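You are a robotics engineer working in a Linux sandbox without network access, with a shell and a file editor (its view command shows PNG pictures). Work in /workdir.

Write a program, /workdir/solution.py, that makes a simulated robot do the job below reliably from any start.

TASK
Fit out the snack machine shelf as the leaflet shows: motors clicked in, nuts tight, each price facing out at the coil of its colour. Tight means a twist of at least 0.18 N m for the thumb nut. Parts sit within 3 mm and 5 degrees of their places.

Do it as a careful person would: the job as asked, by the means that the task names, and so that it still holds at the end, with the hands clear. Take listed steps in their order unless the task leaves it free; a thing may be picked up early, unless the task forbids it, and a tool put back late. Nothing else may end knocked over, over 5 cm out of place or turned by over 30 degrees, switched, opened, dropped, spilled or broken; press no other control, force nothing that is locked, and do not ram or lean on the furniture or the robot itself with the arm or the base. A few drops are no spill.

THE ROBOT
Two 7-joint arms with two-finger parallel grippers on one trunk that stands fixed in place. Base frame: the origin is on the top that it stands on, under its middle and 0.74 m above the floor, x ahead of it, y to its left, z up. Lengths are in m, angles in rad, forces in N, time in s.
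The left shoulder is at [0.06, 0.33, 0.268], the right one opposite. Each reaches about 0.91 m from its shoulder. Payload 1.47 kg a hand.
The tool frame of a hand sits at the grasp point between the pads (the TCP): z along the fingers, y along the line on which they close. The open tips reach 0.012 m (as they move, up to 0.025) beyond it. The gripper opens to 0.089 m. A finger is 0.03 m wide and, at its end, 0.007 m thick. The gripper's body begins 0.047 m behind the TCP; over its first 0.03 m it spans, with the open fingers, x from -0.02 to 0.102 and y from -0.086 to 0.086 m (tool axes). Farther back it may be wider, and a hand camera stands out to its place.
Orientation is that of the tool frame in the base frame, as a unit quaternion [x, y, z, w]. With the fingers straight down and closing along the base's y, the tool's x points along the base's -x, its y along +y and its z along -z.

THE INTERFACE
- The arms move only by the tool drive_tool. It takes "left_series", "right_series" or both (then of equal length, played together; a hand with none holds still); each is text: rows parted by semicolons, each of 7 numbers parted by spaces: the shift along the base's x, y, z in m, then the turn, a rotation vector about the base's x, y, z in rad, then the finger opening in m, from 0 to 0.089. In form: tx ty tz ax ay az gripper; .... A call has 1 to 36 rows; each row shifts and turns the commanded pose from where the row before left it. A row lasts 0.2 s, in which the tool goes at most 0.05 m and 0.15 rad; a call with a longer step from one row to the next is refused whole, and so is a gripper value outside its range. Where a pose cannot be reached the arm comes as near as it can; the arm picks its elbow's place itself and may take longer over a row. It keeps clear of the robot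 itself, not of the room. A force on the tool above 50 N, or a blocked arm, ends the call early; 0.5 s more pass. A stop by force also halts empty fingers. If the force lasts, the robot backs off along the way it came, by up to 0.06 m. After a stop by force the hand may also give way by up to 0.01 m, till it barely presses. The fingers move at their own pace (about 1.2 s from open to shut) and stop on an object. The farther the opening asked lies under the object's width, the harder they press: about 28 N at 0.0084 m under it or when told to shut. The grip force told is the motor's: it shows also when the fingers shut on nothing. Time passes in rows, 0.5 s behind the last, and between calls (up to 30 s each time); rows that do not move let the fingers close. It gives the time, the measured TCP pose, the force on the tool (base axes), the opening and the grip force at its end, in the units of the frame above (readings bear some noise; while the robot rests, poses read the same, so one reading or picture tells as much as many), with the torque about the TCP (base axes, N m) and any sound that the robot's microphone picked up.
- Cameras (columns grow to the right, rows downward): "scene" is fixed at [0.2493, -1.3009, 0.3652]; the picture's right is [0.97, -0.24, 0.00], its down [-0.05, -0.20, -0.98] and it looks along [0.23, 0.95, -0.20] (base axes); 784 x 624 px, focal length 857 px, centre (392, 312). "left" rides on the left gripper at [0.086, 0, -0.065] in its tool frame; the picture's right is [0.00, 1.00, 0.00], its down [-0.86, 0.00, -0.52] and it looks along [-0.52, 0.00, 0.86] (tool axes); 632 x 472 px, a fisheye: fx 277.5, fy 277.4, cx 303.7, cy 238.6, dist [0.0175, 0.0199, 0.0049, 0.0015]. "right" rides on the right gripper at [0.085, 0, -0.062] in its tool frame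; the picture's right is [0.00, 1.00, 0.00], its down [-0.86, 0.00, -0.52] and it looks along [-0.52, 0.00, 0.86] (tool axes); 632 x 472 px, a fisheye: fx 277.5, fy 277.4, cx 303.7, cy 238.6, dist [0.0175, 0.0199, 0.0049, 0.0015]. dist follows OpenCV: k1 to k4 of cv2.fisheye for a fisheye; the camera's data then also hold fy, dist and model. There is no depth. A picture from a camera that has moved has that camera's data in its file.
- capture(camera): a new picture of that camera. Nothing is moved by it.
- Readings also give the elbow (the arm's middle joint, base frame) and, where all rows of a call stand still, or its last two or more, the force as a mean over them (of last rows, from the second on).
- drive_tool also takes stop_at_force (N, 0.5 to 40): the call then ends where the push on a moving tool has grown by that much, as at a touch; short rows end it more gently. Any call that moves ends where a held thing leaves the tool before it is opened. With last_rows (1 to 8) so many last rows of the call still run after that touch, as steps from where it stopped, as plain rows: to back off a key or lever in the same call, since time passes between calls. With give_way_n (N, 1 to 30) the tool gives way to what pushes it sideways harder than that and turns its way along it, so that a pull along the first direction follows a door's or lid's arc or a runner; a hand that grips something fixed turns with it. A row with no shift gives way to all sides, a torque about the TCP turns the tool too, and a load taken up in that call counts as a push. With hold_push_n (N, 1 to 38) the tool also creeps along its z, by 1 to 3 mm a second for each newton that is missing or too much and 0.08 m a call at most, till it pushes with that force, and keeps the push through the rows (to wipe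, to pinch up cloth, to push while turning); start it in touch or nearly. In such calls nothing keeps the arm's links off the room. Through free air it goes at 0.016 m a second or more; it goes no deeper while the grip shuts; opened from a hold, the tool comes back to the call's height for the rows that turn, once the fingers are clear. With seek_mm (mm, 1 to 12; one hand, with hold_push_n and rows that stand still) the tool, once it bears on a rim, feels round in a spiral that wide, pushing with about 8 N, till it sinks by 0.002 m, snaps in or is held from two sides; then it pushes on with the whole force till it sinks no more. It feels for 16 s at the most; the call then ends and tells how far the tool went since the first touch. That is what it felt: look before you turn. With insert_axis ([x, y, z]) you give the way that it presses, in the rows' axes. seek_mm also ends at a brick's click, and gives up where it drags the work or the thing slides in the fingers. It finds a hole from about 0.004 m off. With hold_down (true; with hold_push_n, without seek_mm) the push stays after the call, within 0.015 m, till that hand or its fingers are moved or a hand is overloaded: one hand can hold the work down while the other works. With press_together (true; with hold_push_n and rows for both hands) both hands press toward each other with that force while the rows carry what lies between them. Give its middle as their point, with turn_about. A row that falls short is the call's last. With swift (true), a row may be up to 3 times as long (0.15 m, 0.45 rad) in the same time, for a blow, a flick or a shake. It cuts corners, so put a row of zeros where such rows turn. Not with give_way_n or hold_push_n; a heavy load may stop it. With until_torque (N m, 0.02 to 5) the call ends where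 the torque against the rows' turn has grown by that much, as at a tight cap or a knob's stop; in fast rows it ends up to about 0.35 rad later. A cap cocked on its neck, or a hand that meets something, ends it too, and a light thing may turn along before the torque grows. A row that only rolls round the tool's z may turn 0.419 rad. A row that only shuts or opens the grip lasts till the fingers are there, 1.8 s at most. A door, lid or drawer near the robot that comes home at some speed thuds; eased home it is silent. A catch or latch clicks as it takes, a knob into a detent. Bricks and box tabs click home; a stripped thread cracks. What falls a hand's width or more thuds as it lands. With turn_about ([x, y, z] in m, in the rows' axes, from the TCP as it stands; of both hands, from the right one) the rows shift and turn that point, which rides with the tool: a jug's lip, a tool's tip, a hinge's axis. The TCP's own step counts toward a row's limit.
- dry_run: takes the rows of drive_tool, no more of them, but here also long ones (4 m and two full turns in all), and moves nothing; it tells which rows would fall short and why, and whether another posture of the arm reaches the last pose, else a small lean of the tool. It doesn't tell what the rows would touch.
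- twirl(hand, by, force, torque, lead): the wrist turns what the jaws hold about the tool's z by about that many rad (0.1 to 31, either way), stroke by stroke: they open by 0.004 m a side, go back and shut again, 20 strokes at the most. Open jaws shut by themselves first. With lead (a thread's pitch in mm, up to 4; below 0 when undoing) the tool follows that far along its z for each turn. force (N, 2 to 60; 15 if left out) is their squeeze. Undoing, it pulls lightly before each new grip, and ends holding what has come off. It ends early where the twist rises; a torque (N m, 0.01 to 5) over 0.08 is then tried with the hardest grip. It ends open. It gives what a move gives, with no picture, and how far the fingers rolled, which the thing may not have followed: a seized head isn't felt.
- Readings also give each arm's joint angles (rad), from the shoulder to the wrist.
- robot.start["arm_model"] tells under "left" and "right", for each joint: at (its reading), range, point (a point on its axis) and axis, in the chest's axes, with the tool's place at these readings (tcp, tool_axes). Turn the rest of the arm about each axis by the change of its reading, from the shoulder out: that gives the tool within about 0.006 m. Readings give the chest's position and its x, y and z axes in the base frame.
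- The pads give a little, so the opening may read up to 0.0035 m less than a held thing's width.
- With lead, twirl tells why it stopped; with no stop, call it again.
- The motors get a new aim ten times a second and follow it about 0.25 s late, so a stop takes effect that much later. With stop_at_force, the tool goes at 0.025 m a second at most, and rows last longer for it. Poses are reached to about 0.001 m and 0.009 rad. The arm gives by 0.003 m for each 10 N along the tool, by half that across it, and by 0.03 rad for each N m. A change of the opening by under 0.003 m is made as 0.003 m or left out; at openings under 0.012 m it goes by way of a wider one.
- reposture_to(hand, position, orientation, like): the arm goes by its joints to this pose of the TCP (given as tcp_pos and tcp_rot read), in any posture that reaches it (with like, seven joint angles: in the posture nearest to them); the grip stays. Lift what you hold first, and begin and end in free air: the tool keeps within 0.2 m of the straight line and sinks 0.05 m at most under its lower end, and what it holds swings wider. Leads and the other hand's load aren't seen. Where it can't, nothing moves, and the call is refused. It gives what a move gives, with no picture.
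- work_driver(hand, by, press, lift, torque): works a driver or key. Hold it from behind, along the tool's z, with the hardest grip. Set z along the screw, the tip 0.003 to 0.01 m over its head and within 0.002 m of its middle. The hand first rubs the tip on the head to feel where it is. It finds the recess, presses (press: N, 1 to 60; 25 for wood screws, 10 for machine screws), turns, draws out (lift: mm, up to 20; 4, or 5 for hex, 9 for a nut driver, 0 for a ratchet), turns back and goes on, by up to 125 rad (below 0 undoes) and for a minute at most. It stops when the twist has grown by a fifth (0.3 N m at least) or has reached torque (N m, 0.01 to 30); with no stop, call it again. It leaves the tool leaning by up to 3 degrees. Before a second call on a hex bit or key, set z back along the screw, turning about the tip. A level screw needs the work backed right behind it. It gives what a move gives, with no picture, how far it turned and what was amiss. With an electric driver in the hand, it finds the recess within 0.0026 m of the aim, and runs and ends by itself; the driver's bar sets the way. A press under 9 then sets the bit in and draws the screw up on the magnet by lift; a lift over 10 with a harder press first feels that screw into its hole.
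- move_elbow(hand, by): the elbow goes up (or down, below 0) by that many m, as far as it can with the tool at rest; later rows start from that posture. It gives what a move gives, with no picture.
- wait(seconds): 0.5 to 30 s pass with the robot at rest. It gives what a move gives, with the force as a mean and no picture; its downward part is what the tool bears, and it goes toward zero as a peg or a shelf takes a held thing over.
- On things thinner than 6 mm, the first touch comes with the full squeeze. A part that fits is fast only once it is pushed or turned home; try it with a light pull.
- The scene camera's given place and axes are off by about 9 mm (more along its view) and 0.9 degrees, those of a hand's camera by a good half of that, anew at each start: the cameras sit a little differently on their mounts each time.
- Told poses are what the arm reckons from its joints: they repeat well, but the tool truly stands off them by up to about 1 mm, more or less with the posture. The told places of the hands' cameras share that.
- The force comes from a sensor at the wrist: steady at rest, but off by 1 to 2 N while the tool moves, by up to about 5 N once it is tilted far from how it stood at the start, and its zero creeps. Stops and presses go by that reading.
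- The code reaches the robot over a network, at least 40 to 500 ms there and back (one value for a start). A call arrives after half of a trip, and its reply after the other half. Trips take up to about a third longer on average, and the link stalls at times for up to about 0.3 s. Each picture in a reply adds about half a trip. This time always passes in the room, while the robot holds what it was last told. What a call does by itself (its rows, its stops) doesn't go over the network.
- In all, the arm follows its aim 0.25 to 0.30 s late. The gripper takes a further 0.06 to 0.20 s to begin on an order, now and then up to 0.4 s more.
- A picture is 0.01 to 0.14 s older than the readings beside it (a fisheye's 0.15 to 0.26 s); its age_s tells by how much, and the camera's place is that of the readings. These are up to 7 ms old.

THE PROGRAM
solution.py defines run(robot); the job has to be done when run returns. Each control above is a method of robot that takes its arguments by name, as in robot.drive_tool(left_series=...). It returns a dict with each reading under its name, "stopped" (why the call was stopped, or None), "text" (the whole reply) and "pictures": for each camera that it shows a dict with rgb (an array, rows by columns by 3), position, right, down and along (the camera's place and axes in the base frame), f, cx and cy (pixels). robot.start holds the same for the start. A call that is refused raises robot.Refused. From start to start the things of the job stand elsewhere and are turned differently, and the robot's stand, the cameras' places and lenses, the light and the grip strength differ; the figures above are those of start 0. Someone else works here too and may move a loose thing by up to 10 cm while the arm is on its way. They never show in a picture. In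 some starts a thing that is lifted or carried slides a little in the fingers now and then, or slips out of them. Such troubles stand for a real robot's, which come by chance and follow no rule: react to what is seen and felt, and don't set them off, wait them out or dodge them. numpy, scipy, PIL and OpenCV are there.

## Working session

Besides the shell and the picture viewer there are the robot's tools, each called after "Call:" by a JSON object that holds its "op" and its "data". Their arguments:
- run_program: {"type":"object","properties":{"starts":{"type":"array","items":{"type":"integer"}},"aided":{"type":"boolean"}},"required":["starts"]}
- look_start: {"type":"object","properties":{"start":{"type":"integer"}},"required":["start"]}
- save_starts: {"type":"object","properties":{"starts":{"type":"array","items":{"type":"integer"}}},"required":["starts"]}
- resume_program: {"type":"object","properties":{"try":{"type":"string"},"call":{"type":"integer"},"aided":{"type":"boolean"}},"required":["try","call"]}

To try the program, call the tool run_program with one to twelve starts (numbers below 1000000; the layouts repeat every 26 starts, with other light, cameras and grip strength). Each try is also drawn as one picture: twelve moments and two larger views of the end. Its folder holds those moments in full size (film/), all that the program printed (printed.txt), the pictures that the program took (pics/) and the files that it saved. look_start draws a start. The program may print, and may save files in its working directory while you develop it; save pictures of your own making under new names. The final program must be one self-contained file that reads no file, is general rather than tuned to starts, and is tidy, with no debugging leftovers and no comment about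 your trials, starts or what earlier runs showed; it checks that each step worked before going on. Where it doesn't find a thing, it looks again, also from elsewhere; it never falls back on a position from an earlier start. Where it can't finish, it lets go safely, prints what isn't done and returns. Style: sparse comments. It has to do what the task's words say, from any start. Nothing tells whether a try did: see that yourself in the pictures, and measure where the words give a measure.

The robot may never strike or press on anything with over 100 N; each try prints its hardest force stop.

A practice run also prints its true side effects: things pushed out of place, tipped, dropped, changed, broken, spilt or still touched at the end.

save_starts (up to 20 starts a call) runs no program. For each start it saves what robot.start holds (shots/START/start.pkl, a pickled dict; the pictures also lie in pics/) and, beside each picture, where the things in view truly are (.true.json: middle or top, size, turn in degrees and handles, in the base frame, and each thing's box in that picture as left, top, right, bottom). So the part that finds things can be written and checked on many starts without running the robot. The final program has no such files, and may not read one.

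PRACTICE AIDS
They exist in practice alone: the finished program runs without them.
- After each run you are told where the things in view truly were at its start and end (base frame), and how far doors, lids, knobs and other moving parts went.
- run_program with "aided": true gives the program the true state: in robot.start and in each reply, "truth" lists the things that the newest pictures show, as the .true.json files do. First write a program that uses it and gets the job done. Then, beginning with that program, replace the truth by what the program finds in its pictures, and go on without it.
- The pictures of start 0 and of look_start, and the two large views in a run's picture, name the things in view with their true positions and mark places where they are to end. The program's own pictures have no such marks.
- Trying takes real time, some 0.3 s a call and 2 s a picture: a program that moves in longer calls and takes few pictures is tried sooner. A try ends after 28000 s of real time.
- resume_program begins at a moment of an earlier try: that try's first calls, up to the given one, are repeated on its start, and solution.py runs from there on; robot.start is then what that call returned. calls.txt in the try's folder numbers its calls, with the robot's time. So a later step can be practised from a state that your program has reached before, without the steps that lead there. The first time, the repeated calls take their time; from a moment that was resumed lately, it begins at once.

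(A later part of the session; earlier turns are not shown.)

View /workdir/runs/040_start126/film.png

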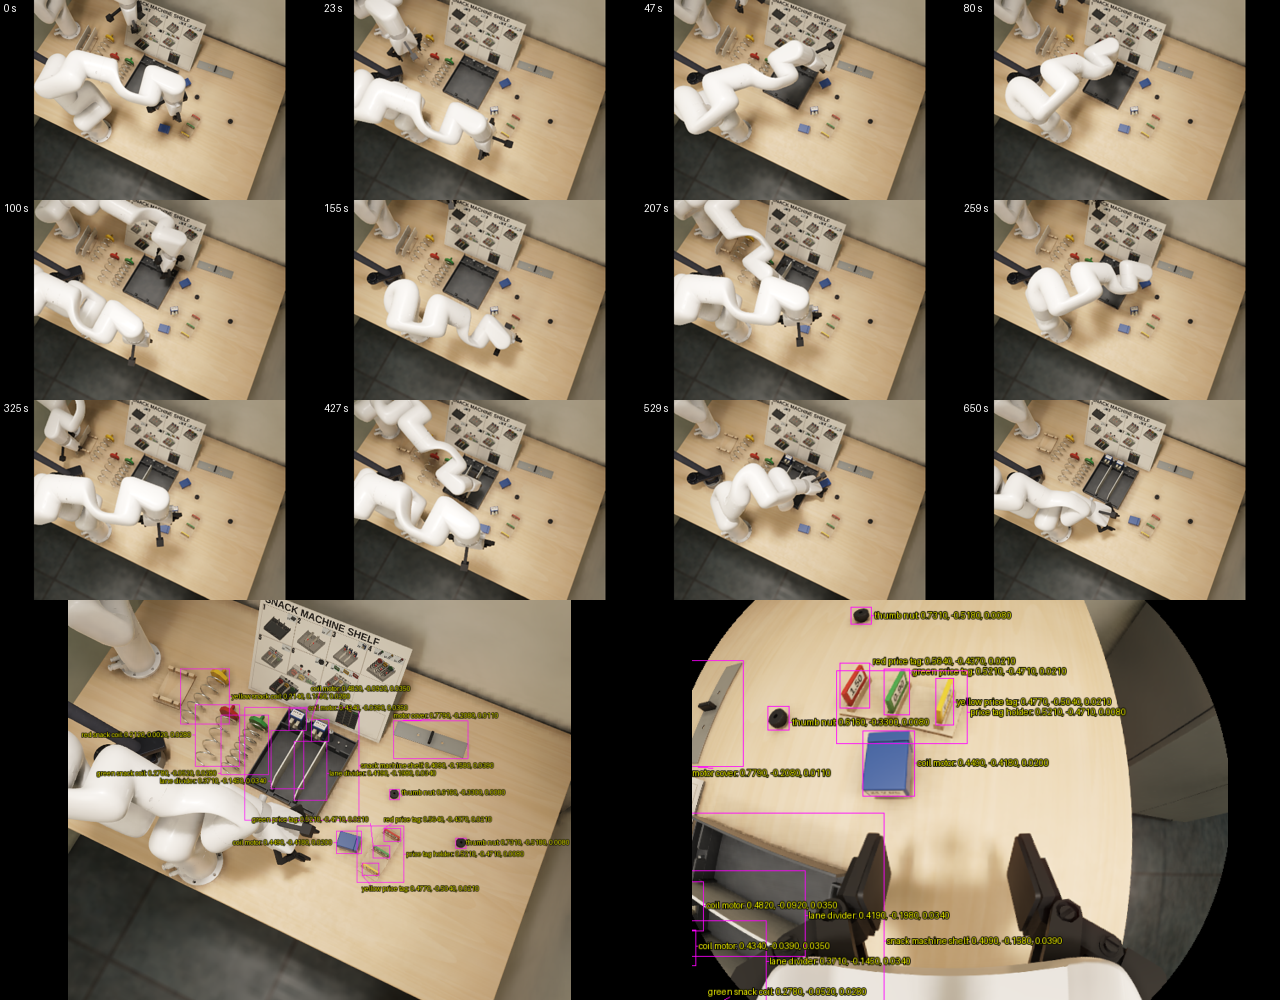

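View /workdir/runs/040_start132/film.png

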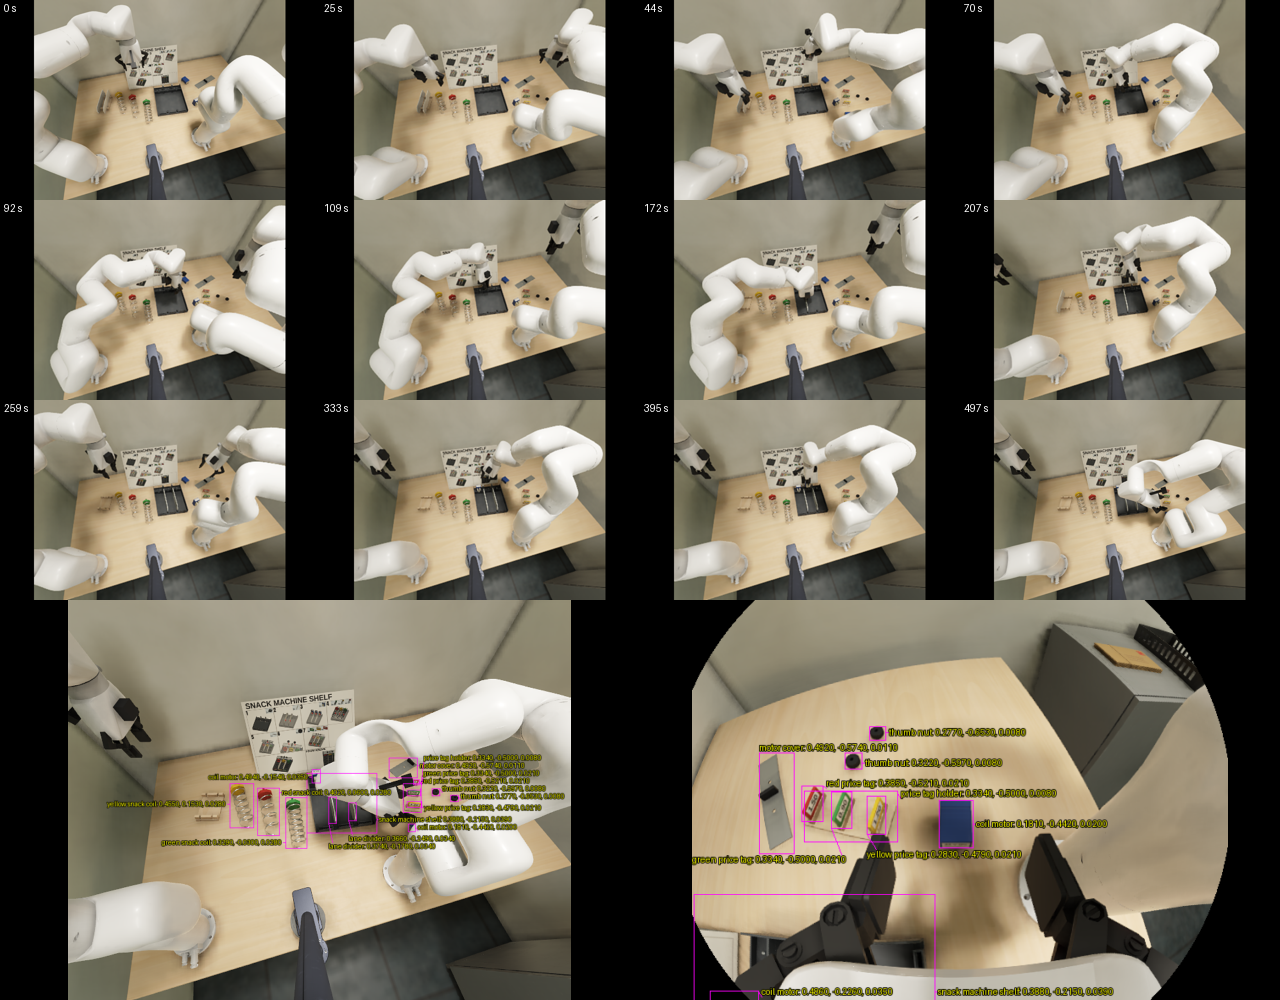

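```bash
cd /workdir; cat src/h_cell.py
```

```text
# ---------------------------------------------------------------- keeping track of the table

SURVEY = (('right', 0.36, -0.56, -38, 0.2, 0.089), ('left', 0.42, -0.02, -45, 0.5, 0.089),
          ('left', 0.16, -0.05, -75, 0.1, 0.089), ('left', 0.39, 0.12, -30, 0.1, 0.03), ('left', 0.3, 0.19, -40, -0.15, 0.089),
          ('right', 0.55, -0.52, -15, 0.5, 0.06), ('right', 0.53, -0.24, 10, 0.5, 0.03), ('right', 0.37, -0.12, 35, 0.2, 0.089))
SURVEY_HEIGHT, OVER_LEAFLET, OVER_PARTS = 0.32, 0.27, 0.075
TOUCH_UP = np.array([0.002, 0.002, 1e-5, 1e-4, 1e-4, 0.03])
STEADY = np.array([0.0003, 0.0005, 0.0003, 0.002, 0.002, 0.002])
SLIDING = np.array([0.004, 0.0006, 0.004, 0.005, 0.12, 0.005])
DANGLING = np.array([0.002, 0.0005, 0.002, 0.03, 0.01, 0.03])
ASKEW = np.array([0.003, 0.003, 0.002, 0.03, 0.03, 0.03])


def plausible(thing):
    return (thing is not None and thing.edge_share > 0.42 and thing.extent > 40
            and (thing.kind.colour == GREY or thing.colour_share > 0.05))


def certain(thing):
    return plausible(thing) and thing.edge_share > 0.5 and thing.lead > max(30, 0.04 * thing.merit)


def clearly_better(new, old):
    return new if new.merit > old.merit + 0.02 * abs(old.merit) + 5 else old


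def misfit(kind, pose, seated):
    """How far a part is shifted and turned from its seat."""
    points = [(0, 0, 0), kind.shape.middle]
    angle = min(norm(untwist(inv(seated @ twin) @ pose)[3:]) for twin in kind.twins)
    return norm(carry(pose, points) - carry(seated, points)).max(), tilt(pose, seated) if kind is NUT else angle


def tilt(A, B):
    return np.arccos(np.clip(A[2, :3] @ B[2, :3], -1, 1))


def walls_round(sides):
    """The walls stand close behind the table and a little way off its ends."""
    facing = sides[:, :2] @ min(sides[sides[:, 0] > 0.5], key=lambda side: side[2])[:2]
    return (sides + np.where(facing > 0.7, 0.025, 0.12)[:, None] * Z)[facing > -0.7]


class Table:
    """The arms, what they have seen, and where things are taken to be."""

    def __init__(self, robot):
        self.robot, self.state = robot, dict(robot.start)
        self.arms = {name: Arm(robot, self.state, name) for name in ('left', 'right')}
        self.things = [Thing(MAST, np.eye(4))] + [arm.column for arm in self.arms.values()]
        self.parts, self.stands, self.views, self.shelf, self.stocked = [], [], [], None, False
        self.sides = self.walls = np.zeros((0, 3))
        self.floor = OVER_LEAFLET

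    def other(self, arm):
        return next(a for a in self.arms.values() if a is not arm)

    def known(self, but=None):
        return [t for t in self.things if not t.lost and t is not but]

    def around(self, arm, but=None, idle_arm=True, hold=None):
        """The other arm counts as it stands, or in a planned hold, or not at all."""
        other = self.other(arm)
        clouds = [t.cloud for t in self.known(but) if t.arm is not arm and t is not arm.column]
        q = hold.q if hold else other.joints if idle_arm else None
        if q is not None:
            clouds += [other.cloud(q), (hold or other).hand.cloud]
        floor = max(self.floor, OVER_PARTS * any(t.lost for t in self.parts))
        return Surroundings(np.vstack(clouds), arm.column.cloud, floor, self.walls, other.posts(q))

    def go(self, arm, goal, jaw=None):
        q, cost = arm.postures([goal])
        if cost[0] == np.inf:
            raise Snag('out of reach')
        arm.travel(self.around(arm), goal, q[0], jaw)

    def make_way(self, arm, postures):
        """Folds the other arm away from where this one is about to go."""
        other, stops = self.other(arm), np.array([arm.joints, *postures])
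        joints = np.vstack([np.linspace(a, b, 7) for a, b in zip(stops, stops[1:])])
        sweep = np.vstack([arm.cloud(q) for q in joints])
        tree, wrists = cKDTree(np.vstack([sweep, sweep + 0.08 * Z])), cKDTree(arm.links(joints)[:, -3:].reshape(-1, 3))

        def crowding(q):
            berth = wrists.query(other.posts(q)[11:])[0].min()
            return np.exp(-tree.query(other.cloud(q))[0] / 0.025).sum() + np.exp((BERTH[1] - berth) / 0.02)

        now = crowding(other.joints)
        if now < 0.3 or other.load:
            return
        around, parks = self.around(other), []
        for T, q, strain in self.parks(other):
            cost = crowding(q) + 0.05 * (strain + np.abs(q - other.joints).sum())
            if cost < now - 0.1 and around.hand_gap(T, 0.089) > 0.02:
                parks.append((cost, T, q))
        for _, T, q in sorted(parks, key=lambda park: park[0])[:25]:
            if other.way(around, T, q):
                return other.travel(around, T, q)

    def edge_away(self, arm):
        """Moves a hand aside that is too hemmed in to open and rise."""
        around = self.around(arm)
        around.floor = 0.0
        steps = [rise * Z for rise in RISES[:5]] + [
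            far * way for far in (0.015, 0.03, 0.05) for way in BALL if way[2] >= 0 or arm.aim[2, 3] > 0.2]
        step = next((step for step in steps if around.hand_gap(moved(arm.aim, step), 0.089) > 0.002 + 0.25 * norm(step[:2])), Z)
        if step[:2].any():
            arm.feel([moved(arm.aim, step)], 8)

    def parks(self, arm):
        """Poses high up near the arm's own shoulder but not between the arms, with their joint angles and strain."""
        poses = [hanging((*(arm.chain.shoulder[:2] + radius * ring(1, 1, phase=angle / 2 / np.pi)[0]), height), angle + side)
                 for radius, height in ((0.26, 0.33), (0.2, 0.42), (0.32, 0.44), (0.42, 0.36))
                 for angle in np.radians(range(-30, 165, 15)) * np.sign(arm.chain.shoulder[1]) for side in (-1.3, 0, 1.3)]
        room = Surroundings(np.zeros((1, 3)), np.zeros((1, 3)), 0.0, self.walls, None)
        return [(T, q, strain) for T, q, strain in zip(poses, *arm.postures(poses))
                if strain < np.inf and room.links_gap(arm.links(q))[0] > 0.008]

    def snap(self, arm):
        arm.call('wait', seconds=0.5)
        picture = self.robot.capture(camera=arm.name)['pictures'][arm.name]
        arm.camera = arm.camera or Camera(picture)
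        view = View(arm.camera, picture, arm, self.other(arm).hand)
        floor = ground(view)
        develop(view, (view.scenery(self.known())[0] == 9) & within(self.sides, floor) & (norm(floor - (0.35, -0.2)) < 0.6))
        self.views = self.views[-17:] + [view]
        return view

    def look(self, point, distance=0.2, facing=np.zeros(3), arm=None, jaw=0.089, square=0.0):
        """Takes a picture of a point from a new side: if it can, from the one that facing points to or from behind."""
        seen = [unit(point - v.pose[:3, 3]) * min(1, 1.4 * distance / norm(point - v.pose[:3, 3]))
                for v in self.views if arm in (None, v.arm)]
        busy = [a for a in self.arms.values() if a.load]
        screens = [(t.kind.shape, inv(t.pose)) for t in self.known() + [a.hand for a in busy] if t.arm is None]
        poses, merits = [], []
        for yaw, lean in itertools.product(np.arange(16) * np.pi / 8, (0.3, -0.05, -0.35, -0.65)[:3 + (norm(facing[:2]) > 0.8)]):
            T = hanging((0, 0, 0), yaw, lean)
            eye = T @ MOUNT @ turn(X, 0.15)
            ray = eye[:3, 2]
            if abs(ray @ facing) < square:
                continue
            poses.append(moved(T, point - ray * distance - eye[:3, 3]))
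            hidden = any(shape.hides(carry(back, point - ray * distance), carry(back, [point - 0.06 * ray]))[0] for shape, back in screens)
            merits.append(max(-8 * ray @ facing, 6 * ray @ facing) - 10 * hidden
                          - sum(5 * (d @ d) * np.exp(-norm(unit(d) - ray) ** 2 / 0.3) for d in seen))
        options, arounds = [], {}
        for a in [arm] if arm else [a for a in self.arms.values() if not a.load]:
            arounds[a] = self.around(a, idle_arm=bool(busy))
            joints, costs = a.postures(poses, arounds[a])
            costs += 0.15 * np.abs(joints - a.joints).max(1) + 2 * norm(a.aim[:3, 3] - point) - merits
            usable = (costs < np.inf) & (arounds[a].berth(a.links(joints)) > BERTH[1])
            options += [(costs[i], a, poses[i], joints[i]) for i in np.flatnonzero(usable)]
        options = [option for option in options if arounds[option[1]].hand_gap(option[2], 0.089) > (0.025 if busy else 0.015)]
        for _, a, T, q in sorted(options, key=lambda option: option[0])[:8]:
            if a.way(arounds[a], T, q, jaw):
                self.make_way(a, [q])
                if a.way(self.around(a), T, q, jaw):
                    a.travel(self.around(a), T, q, jaw)
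                    return self.snap(a)
        if distance > 0.45:
            raise Snag('no place to look from')
        return self.look(point, distance + 0.05, facing, arm, jaw, square)

    def blind_spot(self, near):
        """The place on the table that has been seen worst, favouring those near a point."""
        grid = np.dstack(np.meshgrid(*(np.arange(a, b, 0.03) for a, b in zip(*WORK_AREA)), 0.03))
        reach = np.min([norm(grid[..., :2] - arm.chain.shoulder[:2]) for arm in self.arms.values()], axis=0)
        need = within(self.sides, grid, 0.03) * (reach < 0.85) / (1 if near is None else 1 + (norm(grid - near) / 0.07) ** 3)
        for view in self.views:
            P = carry(inv(view.pose), grid)
            cells = view.camera.cells(view.camera.project(P))
            shown = 0.3 * ~view.camera.rim[cells] + 0.7 * (norm(P) < view.scenery(self.known())[0][cells])
            need = need * np.exp(-2 * shown * np.minimum(0.3 / norm(P), 1) ** 3)
        return grid.reshape(-1, 3)[cv2.GaussianBlur(need, (0, 0), 1.5).argmax()]

    def search(self, thing, near, ghosts):
        kind = thing.kind
        search = Search(self.views, self.known() + ghosts, self.sides, wary=self.stocked and kind is DIVIDER)
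        perched = [shift(0, 0, PERCH[kind] * MM)] if kind in PERCH else []
        if not self.stocked:
            return search.lying(kind, perched + kind.rests[len(perched):])
        found = search.lying(kind, perched + kind.rests, near, self.shelf)
        if thing.haunts:
            haunting = search.best(kind, thing.haunts * 10, 2 * TOUCH_UP, LYING)
            found = haunting if not found or haunting.merit > found.merit - 0.1 * abs(found.merit) else found
        tumbled = search.tumbled(kind, near, found)
        return tumbled if tumbled and (not found or tumbled.merit > found.merit + 0.15 * abs(found.merit) + 15) else found

    def locate(self, thing, near=None, looks=11):
        """Finds a lost thing, looking again from other sides until it is sure of it. Ghosts are what misled it."""
        kind, doubted, ghosts = thing.kind, [], []
        for attempt in range(looks + 1):
            found = self.search(thing, near if attempt < 7 else None, ghosts) if self.views else None
            if found and not plausible(found) and sum(norm(place - found.middle) < 0.025 for place in doubted) > 1:
                ghosts.append(found)
                found = self.search(thing, near, ghosts)
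            if certain(found) and self.views[1:] or plausible(found) and attempt >= 3 or kind is LEAFLET and found and found.merit > 2000:
                thing.pose, thing.lost, thing.tilted = found.pose, False, found.tilted
                return
            if attempt == looks:
                raise Snag(f'cannot find the {kind.name}')
            doubted += [found.middle] if found else []
            if plausible(found) or found and found.edge_share > 0.3 and attempt % 2:
                self.look(found.middle, 0.15 + 0.5 * kind.shape.radius, found.pose[:3, np.ptp(kind.bounds, axis=1).argmin()])
            else:
                self.look(self.blind_spot(near), 0.22)

    def follow_stands(self):
        """Touches up the poses of the rack and the holder, which a falling part may have pushed."""
        for stand in self.stands:
            views = [view for view in self.views[-4:] if norm(stand.middle - view.pose[:3, 3]) < 0.33]
            if views:
                search = Search(views, self.known(stand), self.sides)
                starts = [t.pose @ turn(Z, half) @ shift(*-place) for t in self.parts if t.kind in PERCH and t.seat is None
                          and tilt(t.pose, stand.pose) < 0.1 and (t.kind is DIVIDER) == (stand.kind is RACK)
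                          for place in SLOTS[stand.kind] for half in (0, np.pi)]
                starts = [planar(*T[:2, 3], heading(T)) for T in [stand.pose] * 20 + starts]
                found = search.near(stand.kind, starts, np.array([0.008, 0.008, 0, 0, 0, 0.08]), LYING)
                if found.edge_share > 0.35:
                    stand.pose = clearly_better(found, search.judge(stand.kind, stand.pose, TOUCH_UP / 3)).pose

    def lose(self, thing, *views):
        thing.lost, thing.seat, thing.checked, self.views = True, None, False, list(views)

    def refit(self, thing, view):
        """Touches up the pose of a thing at rest from one view; tells whether it is still about there."""
        spread = TOUCH_UP + thing.tilted * np.array([0, 0, 0.001, 0.02, 0.02, 0])
        search = Search([view], self.known(thing), self.sides)
        found = search.near(thing.kind, [thing.pose], spread, spread / 5)
        if thing.kind in (COVER, *TAGS.values()):
            found = search.slide(found, found.pose[:3, 0], (-7.5, 7.5), spread / 5)
        if plausible(found):
            thing.pose = found.pose
        return plausible(found)

    def audit(self, view, but=None):
        """Marks the loose parts as lost that are not where this view should show them."""
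        for thing in self.parts:
            if thing is not but and thing.seat is None and thing.arm is None and not thing.lost \
                    and norm(thing.middle - view.pose[:3, 3]) < 0.3:
                found = Search([view], self.known(thing), self.sides).judge(thing.kind, thing.pose, TOUCH_UP / 3)
                if found.extent > 150 and found.edge_share < 0.25:
                    self.lose(thing, view)

    def gauge_load(self, view, side=None):
        """Measures how the held part sits in the fingers. Its own hand's camera sees a thin part edge on."""
        arm, thing = view.arm, view.arm.load
        kind, down = thing.kind, -arm.pose[2, :3]
        search = Search([view, side] if side else [view], self.known(thing), self.sides, arm)
        kept, sagged = search.judge(kind, thing.pose, STEADY), [moved(thing.pose, sag * down) for sag in np.linspace(0, 0.009, 10)]
        if side or kind not in (DIVIDER, NUT):
            kept = clearly_better(search.slide(kept, down, (-1.5, 12), STEADY), kept)
        if kind in COILS.values():
            dips = [search.judge(kind, turn(X, dip) @ T, DANGLING, (5, 4, 3, 2, 1.5)) for T in sagged[::3] for dip in np.linspace(-0.07, 0.07, 5)]
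            kept = clearly_better(search.slide(max(dips, key=lambda t: t.merit), X, (-4.5, 4.5), DANGLING), kept)
        elif side or kind not in (*THIN, NUT):
            freedom = np.maximum(SLIDING / 6, STEADY)
            found = search.near(kind, [kept.pose] * 3 + sagged, SLIDING, freedom)
            kept = clearly_better(search.slide(found, X, (-4.5, 4.5), freedom), kept)
        thing.pose = kept.pose

    def side_view(self, arm):
        """What the other arm sees of this one's load, if it can get there."""
        thing, self.views = arm.load, []
        try:
            view = self.look(carry(thing.placed, thing.kind.shape.middle), 0.18 + 0.3 * thing.kind.shape.radius,
                             arm.pose[:3, 1], square=0.42)
        except Snag as snag:
            print(f'No side view: {snag}')
            view = None
        else:
            self.line_up(view)
        self.make_way(arm, [arm.joints])
        return view

    def line_up(self, view):
        fit([sight(self.shelf, view, self.known())], {}, (4, 3, 2, 1.5), [view])

    def gauge_shelf(self, view):
        """Touches up the pose of the shelf, and with it those of the parts in it."""
        shelf = self.shelf
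        for slack in (0, 0.01, 0.03):
            if slack:
                shelf.pose = Search([view], [t for t in self.known(shelf) if t.seat is None], self.sides).near(
                    SHELF, [shelf.pose] * 60, np.array([slack, slack, 0, 0, 0, 5 * slack]), TOUCH_UP).pose
                self.seat_parts()
            sighting, start = sight(shelf, view, self.known()), shelf.pose
            fit([sighting], {shelf: TOUCH_UP / 3}, (4, 3, 2, 1.5))
            trials = [(1.07 * sighting.support()[0], shelf.pose)]
            for push in (*ring(0.0025, 6), *ring(0.005, 10)):
                shelf.pose = moved(start, (*push, 0))
                fit([sighting], {shelf: TOUCH_UP}, (8, 6, 4, 3, 2, 1.5))
                trials.append((sighting.support()[0], shelf.pose))
            shelf.pose = max(trials, key=lambda trial: trial[0])[1]
            fit([sighting], {shelf: TOUCH_UP / 3}, (3, 2, 1.5), [view])
            self.seat_parts()
            borne, length = sighting.support()
            if borne > 0.33 * length:
                return
        self.lose(shelf, view)
        raise Snag('the shelf has moved')

    def follow_shelf(self):
        seated = [t for t in self.parts if t.seat is not None]
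        for attempt in range(4):
            self.look(self.shelf.pose[:3, 3], 0.28)
            found = Search(self.views, [t for t in self.known() if t not in seated], self.sides).near(
                SHELF, [self.shelf.pose] * 200, np.array([0.05, 0.05, 0, 0, 0, 0.2]), LYING)
            if attempt and found.edge_share > 0.3:
                self.shelf.pose, self.shelf.lost = found.pose, False
                return self.gauge_shelf(self.views[-1])
        raise Snag('cannot find the shelf')

    def seat_parts(self):
        for thing in self.parts:
            if thing.seat is not None:
                thing.pose = self.shelf.pose @ thing.seat

    def inspect(self, thing):
        """Measures where a fitted part is, from the present views."""
        kind, search = thing.kind, Search(self.views, self.known(thing), self.sides)
        if kind not in THIN:
            return search.near(kind, [thing.pose] * 5, ASKEW, ASKEW / 4)
        found = search.best(kind, [thing.pose] * 5, ASKEW, ASKEW / 4)
        return search.slide(found, found.pose[:3, int(kind is DIVIDER)], (-6, 6), ASKEW / 4)

    def verify(self, thing, view=None):
        """Checks from up to three sides that a fitted part sits in its seat; if not, it counts as loose again."""
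        kind, self.views = thing.kind, [view] if view and thing.kind not in THIN else []
        facing = {DIVIDER: X, **dict.fromkeys(TAGS.values(), -Y)}.get(kind, np.zeros(3))
        for count in (1, 2, 3):
            if len(self.views) < count:
                self.look(thing.middle, 0.16 + 0.4 * kind.shape.radius, thing.pose[:3, :3] @ facing)
            (self.gauge_shelf if count == 1 else self.line_up)(self.views[-1])
            found = self.inspect(thing)
            off, angle = misfit(kind, found.pose, thing.pose)
            seated = off < 0.0032 if kind is NUT else off < 0.0022 + 0.0003 * min(thing.refits, 2) and angle < 0.06
            if plausible(found) and seated and (count > 1 or kind not in THIN):
                thing.checked = True
                return
        thing.refits += 1
        if plausible(found):
            thing.seat, thing.pose, thing.tilted = None, found.pose, True
        else:
            self.lose(thing, *self.views)
        raise Snag('it is not in its seat')

    def add(self, kind, pose=None):
        thing = Thing(kind, np.eye(4) if pose is None else pose)
        if pose is None:
            self.locate(thing)
        self.things.append(thing)
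        return thing

    def calibrate(self, reaches, views=()):
        """Fits the shelf and the cameras' mounts together; tells how much of the shelf's edges then shows."""
        sightings = [sight(self.shelf, view, self.known()) for view in self.views]
        fit(sightings + [finger_sighting(view) for view in self.views], {self.shelf: LYING}, reaches, views,
            [arm.camera for arm in self.arms.values()])
        borne, length = np.sum([s.support() for s in sightings], axis=0)
        return borne / (length + 1)

    def survey(self):
        for arm in self.arms.values():
            arm.glide(moved(arm.aim, (0, 0, max(SURVEY_HEIGHT - arm.aim[2, 3], 0))))
        for name, x, y, yaw, lean, jaw in SURVEY:
            self.go(self.arms[name], hanging((x, y, SURVEY_HEIGHT), np.radians(yaw), lean), jaw)
            self.snap(self.arms[name])

    def find_shelf(self):
        for attempt in range(4):
            for arm in self.arms.values():
                centre_on_fingers(arm.camera, [view for view in self.views if view.arm is arm])
            self.sides = table_sides(self.views, np.array([arm.chain.shoulder[:2] for arm in self.arms.values()]))
            self.walls = walls_round(self.sides)
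            self.shelf = Search(self.views, self.known(), self.sides).lying(SHELF, SHELF.rests)
            if self.shelf and self.calibrate((6, 5, 4, 3, 2)) > 0.42:
                break
            self.look(self.shelf.middle if self.shelf and attempt % 2 == 0 else self.blind_spot(None), 0.4)
        else:
            raise Snag('cannot find the shelf')
        self.things.append(self.shelf)
        self.add(LEAFLET)
        self.floor = OVER_PARTS
        for name, jaw in itertools.product(('right', 'left'), (0.089, 0.045, 0.014)):
            self.look(self.shelf.pose[:3, 3], 0.23, Z, self.arms[name], jaw)
        self.calibrate((4, 3, 2, 1.5, 1.5), self.views)
        for arm in self.arms.values():
            arm.camera.doubt = 0.0015

    def take_stock(self):
        self.parts = [self.add(kind) for kind in (*COILS.values(), MOTOR, MOTOR, MOTOR, *TAGS.values(), COVER, NUT, NUT)]
        tags = [t for t in self.parts if t.kind in TAGS.values()]
        holder = self.add(HOLDER, planar(*np.median([t.middle[:2] for t in tags], axis=0), heading(tags[0].pose)))
        rack = self.add(FULL_RACK)
        rack.kind, self.stands = RACK, [rack, holder]
        self.parts += [self.add(DIVIDER, rack.pose @ shift(*place)) for place in SLOTS[RACK]]
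        for view in self.views:
            view.layers.clear()
        self.stocked, self.floor = True, 0.0
```

```bash
cd /workdir; cat src/j_act.py src/k_job.py
```

```text
# ---------------------------------------------------------------- handling a part

PUSH = {DIVIDER: 8, MOTOR: 5, COVER: 8, NUT: 3, **{kind: 4 for kind in COILS.values()}, **{kind: 12 for kind in TAGS.values()}}


class Errand:
    """One arm takes a part and puts it down again, on the table or in its seat."""

    def __init__(self, table, thing, put):
        self.table, self.thing, self.kind, self.arm, self.put, self.pick = table, thing, thing.kind, put.arm, put, put.pick
        self.anchored, self.returns = put is put.pick, 0
        self.patience = 1 if thing.kind in THIN else 3 if thing.kind is NUT else 2
        self.slack = {MOTOR: 0.004, NUT: 0.0015}.get(thing.kind, 0.0023)

    def blame(self, penalty):
        key = self.arm, self.pick.grasp
        self.thing.failures[key] = self.thing.failures.get(key, 0) + penalty

    def size_up(self):
        """Goes to the part and checks that it and its neighbours are still where they were."""
        table, thing, arm, pick = self.table, self.thing, self.arm, self.pick
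        self.blame(1.5)
        table.make_way(arm, [pick.q, self.put.q])
        arm.travel(table.around(arm), pick.poised, arm.nearby(pick.poised, pick.q), max(pick.gape, 0.05))
        self.blame(-1.5)
        view = table.snap(arm)
        if not table.refit(thing, view):
            table.lose(thing, view)
        table.audit(view, thing)
        if any(t.lost for t in table.parts) or apart(self.kind, thing.pose, pick.pose) > 0.006:
            raise Snag('something has moved')
        pick.pose = thing.pose

    def holding(self):
        width = self.pick.grasp.width
        return max(0.5 * width, width - 0.004) < self.arm.read('opening') < width + 0.003

    def grip(self):
        """Closes the fingers on the part; if they miss it, backs off. Tells whether they have it."""
        arm, pick = self.arm, self.pick
        arm.sounds = ''
        arm.set_jaw(pick.gape)
        if arm.close_in(pick.tool, pick.tool[:3, 2], 0.02, 5) < 0.0025:
            arm.set_jaw(0.0)
            if self.holding():
                return True
        self.blame(2)
        arm.set_jaw(max(pick.gape, min(arm.read('opening') + 0.006, 0.089)))
        arm.glide(pick.poised, 0.015)
        return False

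    def take(self):
        table, thing, arm, pick = self.table, self.thing, self.arm, self.pick
        thing.haunts = [thing.pose, self.put.pose]
        if not self.grip():
            table.lose(thing)
            raise Snag('the grasp missed')
        off = untwist(inv(arm.pose) @ pick.tool) * (1, 0, 1, 0, 1, 0)
        thing.pose, thing.arm, thing.tilted, arm.load = twist(off) @ inv(pick.grasp.pose), arm, False, thing
        if not self.anchored and arm.feel([moved(arm.aim, 0.012 * Z)], 14):
            self.blame(4)
            self.anchored = True
            raise Snag('it is stuck')

    def take_over(self, giver):
        """Takes the part out of the other hand."""
        table, thing, arm, pick = self.table, self.thing, self.arm, self.pick
        table.gauge_load(table.snap(giver.arm))
        giver.arm.glide(pick.pose @ inv(thing.pose), 0.015)
        giver.blame(1)
        self.blame(1)
        arm.travel(table.around(arm), pick.poised, arm.nearby(pick.poised, pick.q), pick.gape)
        if not (giver.holding() and self.grip()):
            raise Snag('the handover missed')
        thing.pose, thing.arm, giver.arm.load, arm.load = inv(pick.grasp.pose), arm, None, thing
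        thing.haunts, self.patience = thing.haunts[:1] + [self.put.pose], 0
        giver.withdraw()
        table.make_way(arm, [self.put.q])

    def bring(self):
        arm, put = self.arm, self.put
        self.blame(1)
        arm.travel(self.table.around(arm), put.hover, arm.nearby(put.hover, put.q))
        self.blame(-1)

    def let_go(self, pose):
        self.thing.pose, self.thing.arm, self.arm.load = pose, None, None
        self.withdraw()

    def withdraw(self):
        arm = self.arm
        arm.set_jaw(max(self.put.gape, min(arm.read('opening'), 0.089)))
        arm.follow(between(arm.aim, arm.aim @ shift(0, 0, -0.015), 0.005)
                   + between(arm.aim @ shift(0, 0, -0.015), arm.aim @ shift(0, 0, -self.put.back), 0.02))
        arm.set_jaw(max(self.put.gape, 0.05))

    def lower(self, seat, push, thorough):
        """Lowers the part into a seat or, with none, onto its rest. Gives the tool's goal and how far short it caught."""
        table, arm, put = self.table, self.arm, self.put
        side = table.side_view(arm) if thorough else None
        view, target = table.snap(arm), put.pose
        if not self.holding():
            raise Snag('it has slipped out')
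        table.gauge_load(view, side)
        if seat is not None:
            table.gauge_shelf(view)
            target = min((table.shelf.pose @ seat @ twin for twin in self.kind.twins), key=lambda T: norm(untwist(inv(T) @ put.pose)[3:]))
        goal = target @ inv(self.thing.pose) @ inv(twist(view.error))
        arm.glide(moved(goal, put.lift * Z), 0.015)
        short = arm.close_in(goal, -Z, min(self.kind.rise, put.lift - 0.012), push, 0.003)
        for _ in range(2):
            aside = (arm.pose - goal)[:3, 3] * (1, 1, 0)
            if short > self.slack and 0.0006 < norm(aside) < 0.003:
                beside = moved(arm.aim, 0.0007 * unit(aside))
                arm.feel([beside, moved(beside, -(short + 0.003) * Z)], push, 0.002)
                short = (arm.pose - goal)[2, 3]
        return goal, short

    def back_up(self, goal):
        self.arm.glide(moved(self.arm.aim, ((goal - self.arm.aim)[2, 3] + self.put.lift) * Z), 0.01)

    def set_down(self):
        for attempt in range(3):
            goal, short = self.lower(None, 3, attempt > 0)
            if short < 0.003 or attempt == 2:
                break
            self.back_up(goal)
        self.thing.haunts.append(self.put.pose)
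        if short >= 0.003 or self.put.topples:
            self.table.lose(self.thing)
        self.let_go(self.put.pose)

    def give_up(self):
        """Frees the hand: takes the part back to where it came from, unless it has fallen or has to stay."""
        table, thing, arm, pick = self.table, self.thing, self.arm, self.pick
        arm.call('wait', seconds=1.0)
        self.returns += 1
        if self.anchored or self.returns > 3:
            if not self.anchored:
                arm.feel([moved(arm.aim, -thing.cloud[:, 2].min() * Z)], 3)
            table.lose(thing)
            self.let_go(thing.placed)
        elif arm.read('opening') < max(0.5 * pick.grasp.width, pick.grasp.width - 0.006):
            thing.pose, thing.arm, arm.load = thing.placed, None, None
            table.lose(thing)
            arm.drive([moved(arm.aim, 0.01 * Z), moved(arm.aim, 0.03 * Z)], pick.gape)
        else:
            self.put, pick.home.lift = pick.home, self.kind.rise + 0.02
            self.bring()
            self.set_down()

    def fit(self, seat):
        table, thing = self.table, self.thing
        if not self.anchored:
            self.bring()
            self.insert(moved(seat, 0.006 * Z) if self.kind is NUT else seat)
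        elif self.kind is MOTOR and not self.click():
            self.blame(4)
            raise Snag('it does not click')
        if self.kind is NUT:
            self.tighten(table.shelf.pose @ seat)
        thing.seat, thing.checked = seat, self.kind is MOTOR or self.put is self.pick
        self.let_go(table.shelf.pose @ seat)
        if not thing.checked:
            table.verify(thing, None if self.kind in THIN else table.snap(self.arm))

    def insert(self, seat):
        arm, kind = self.arm, self.kind
        for attempt in range(5):
            goal, short = self.lower(seat, PUSH[kind], attempt >= self.patience)
            if short > self.slack and attempt >= {MOTOR: 0, NUT: 0, COVER: 1}.get(kind, 2):
                arm.drive([arm.aim] * 5, hold_push_n=10, seek_mm=2 if kind in COILS.values() else 4, insert_axis=[0, 0, -1])
                short = (arm.pose - goal)[2, 3]
                if self.slack < short < 0.5 * kind.rise:
                    arm.feel([moved(arm.aim, -(short + 0.002) * Z)], PUSH[kind], 0.002)
                    short = (arm.pose - goal)[2, 3]
            home = short <= self.slack and (kind not in THIN or norm((arm.pose - goal)[:2, 3]) < 0.0045)
            if home and kind is MOTOR and norm((self.thing.pose @ self.pick.grasp.pose)[:3, 3]) > 0.003:
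                self.anchored = True
                raise Snag('it has slid in the fingers and needs a new grip')
            if home and (kind is not MOTOR or self.click()):
                return
            self.back_up(goal)
        self.blame(4)
        raise Snag('it does not go in')

    def click(self):
        """Presses ever harder until the catch is heard. The aim goes deep, since a stretched arm is soft."""
        arm = self.arm
        for force in (20, 32, 40):
            if 'snap' not in arm.sounds:
                arm.feel([moved(arm.aim, -force * 0.0013 * Z)], force, 0.002)
                arm.drive(between(arm.aim, moved(arm.aim, max((arm.pose - arm.aim)[2, 3], 0) * Z), 0.004))
        self.anchored |= 'snap' in arm.sounds
        return 'snap' in arm.sounds

    def tighten(self, seated):
        """Turns the nut down a few strokes at a time, held by its top so that the fingers pass the cover's handle."""
        arm, self.anchored = self.arm, True
        self.thing.haunts = [moved(seated, rise * Z) for rise in (0, 0.003, 0.006)]
        home = np.r_[arm.pose[:2, 3], seated[2, 3] + 0.011 + tip(self.pick.grasp.width)]
        if self.put is self.pick:
            arm.set_jaw(0.036)
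        for _ in range(8):
            if arm.jaw:
                arm.feel([hanging(home, heading(arm.pose))], 8, 0.002)
            stopped = arm.call('twirl', hand=arm.name, by=9, force=20, torque=0.25, lead=1.0) or ''
            arm.catch_up(True)
            arm.jaw = min(float(arm.read('opening')), 0.089)
            if not 0.028 < arm.jaw < 0.042 or norm(arm.pose[:2, 3] - home[:2]) > 0.004:
                break
            if 'torque asked' in stopped:
                return
        self.table.lose(self.table.shelf)
        raise Snag('the nut does not get tight')


# ---------------------------------------------------------------- the job

STEPS = [(kind, shift(*np.array(place) * MM)) for kind, place in (
    *((DIVIDER, (x, -19.3, FLOOR)) for x in (-36, 36)),
    *((MOTOR, (x, 105.7, FLOOR)) for x in LANES.values()),
    *((COILS[colour], (x, 64, 6)) for colour, x in LANES.items()),
    (COVER, (0, STUD_Y, POST_TOP)),
    *((NUT, (x, STUD_Y, 67)) for x in (-36, 36)),
    *((TAGS[colour], (x, POCKET_Y, 9.5)) for colour, x in LANES.items()))]


class Job:
    def __init__(self, robot):
        self.table, self.errands = Table(robot), []

    def pending(self):
        return [(kind, seat) for kind, seat in STEPS
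                if not any(t.checked and np.array_equal(t.seat, seat) for t in self.table.parts)]

    def find_lost(self):
        if self.table.shelf.lost:
            self.table.follow_shelf()
        for thing in self.table.parts:
            if thing.lost:
                self.table.locate(thing, thing.middle)
                self.table.follow_stands()

    def heed_pops(self):
        """A coil that jams can lever its motor out of the catch; that motor has to be clicked in again."""
        for errand in self.errands:
            if errand.kind in COILS.values() and 'pop' in errand.arm.sounds:
                motor = min((t for t in self.table.parts if t.kind is MOTOR), key=lambda t: norm(t.middle - errand.put.pose[:3, 3]))
                motor.seat, motor.checked, motor.failures, errand.arm.sounds = None, False, {}, ''

    def plan(self, kind, seat):
        """The next errand toward a seat, and whether it ends there."""
        seated = self.table.shelf.pose @ seat
        loose = [t for t in self.table.parts if t.kind is kind and t.seat is None]
        for thing in sorted(loose, key=lambda t: tilt(t.pose, seated) + norm(t.middle - seated[:3, 3]) + 0.1 * sum(t.failures.values())):
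            planner, (off, angle) = Planner(self.table, thing), misfit(kind, thing.pose, seated)
            stays = angle < 0.2 and (kind is NUT and off < 0.0078 or kind is MOTOR and off < 0.004 and sum(thing.failures.values()) < 4)
            put, final = (planner.in_place(), True) if stays else planner.next_move(seated)
            if put:
                return Errand(self.table, thing, put), final
        for thing in loose:
            thing.failures[None] = thing.failures.get(None, 0) + 0.1
            self.table.lose(thing)
        raise Snag('no way to take it')

    def attempt(self, kind, seat):
        table = self.table
        self.recover()
        self.find_lost()
        for thing in [t for t in table.parts if t.kind is kind and not t.checked]:
            off, angle = misfit(kind, thing.pose, table.shelf.pose @ seat)
            if thing.seat is not None or kind not in (MOTOR, NUT) and off < 0.002 and angle < 0.05:
                thing.seat, thing.pose = seat, table.shelf.pose @ seat
                return table.verify(thing)
        errand, final = self.plan(kind, seat)
        self.errands = [errand]
        errand.size_up()
        errand.take()
        if final:
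            return errand.fit(seat)
        errand.bring()
        if not errand.put.onward:
            return errand.set_down()
        taker = Errand(table, errand.thing, errand.put.onward)
        self.errands.append(taker)
        taker.take_over(errand)
        taker.fit(seat)

    def recover(self):
        for errand in self.errands:
            if errand.arm.load:
                errand.give_up()
        for arm in self.table.arms.values():
            self.table.edge_away(arm)

    def prepare(self):
        table = self.table
        for stage in (table.survey, table.find_shelf, table.take_stock):
            things = list(table.things)
            try:
                stage()
            except Snag as snag:
                print(f'Looking round: {snag}')
                table.things = things
                self.recover()
                stage()

    def work(self):
        tries = {}
        while self.pending():
            self.heed_pops()
            kind, seat = self.pending()[0]
            tries[id(seat)] = tries.get(id(seat), 0) + 1
            if tries[id(seat)] > 30:
                raise Snag(f'the {kind.name} cannot be fitted')
            try:
                self.attempt(kind, seat)
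            except Snag as snag:
                print(f'{kind.name}: {snag}')

    def stand_clear(self):
        for _ in range(5):
            try:
                self.recover()
                for arm in self.table.arms.values():
                    if arm.aim[2, 3] < 0.17:
                        arm.glide(moved(arm.aim, (0.2 - arm.aim[2, 3]) * Z))
                return
            except Snag as snag:
                print(f'Standing clear: {snag}')


def run(robot):
    job = Job(robot)
    try:
        job.prepare()
        job.work()
    except Snag as snag:
        print(f'Stopped: {snag}')
    finally:
        job.stand_clear()
    left = [kind.name for kind, _ in job.pending()]
    print('Not done: ' + ', '.join(left) if left else 'All parts are fitted.')
```

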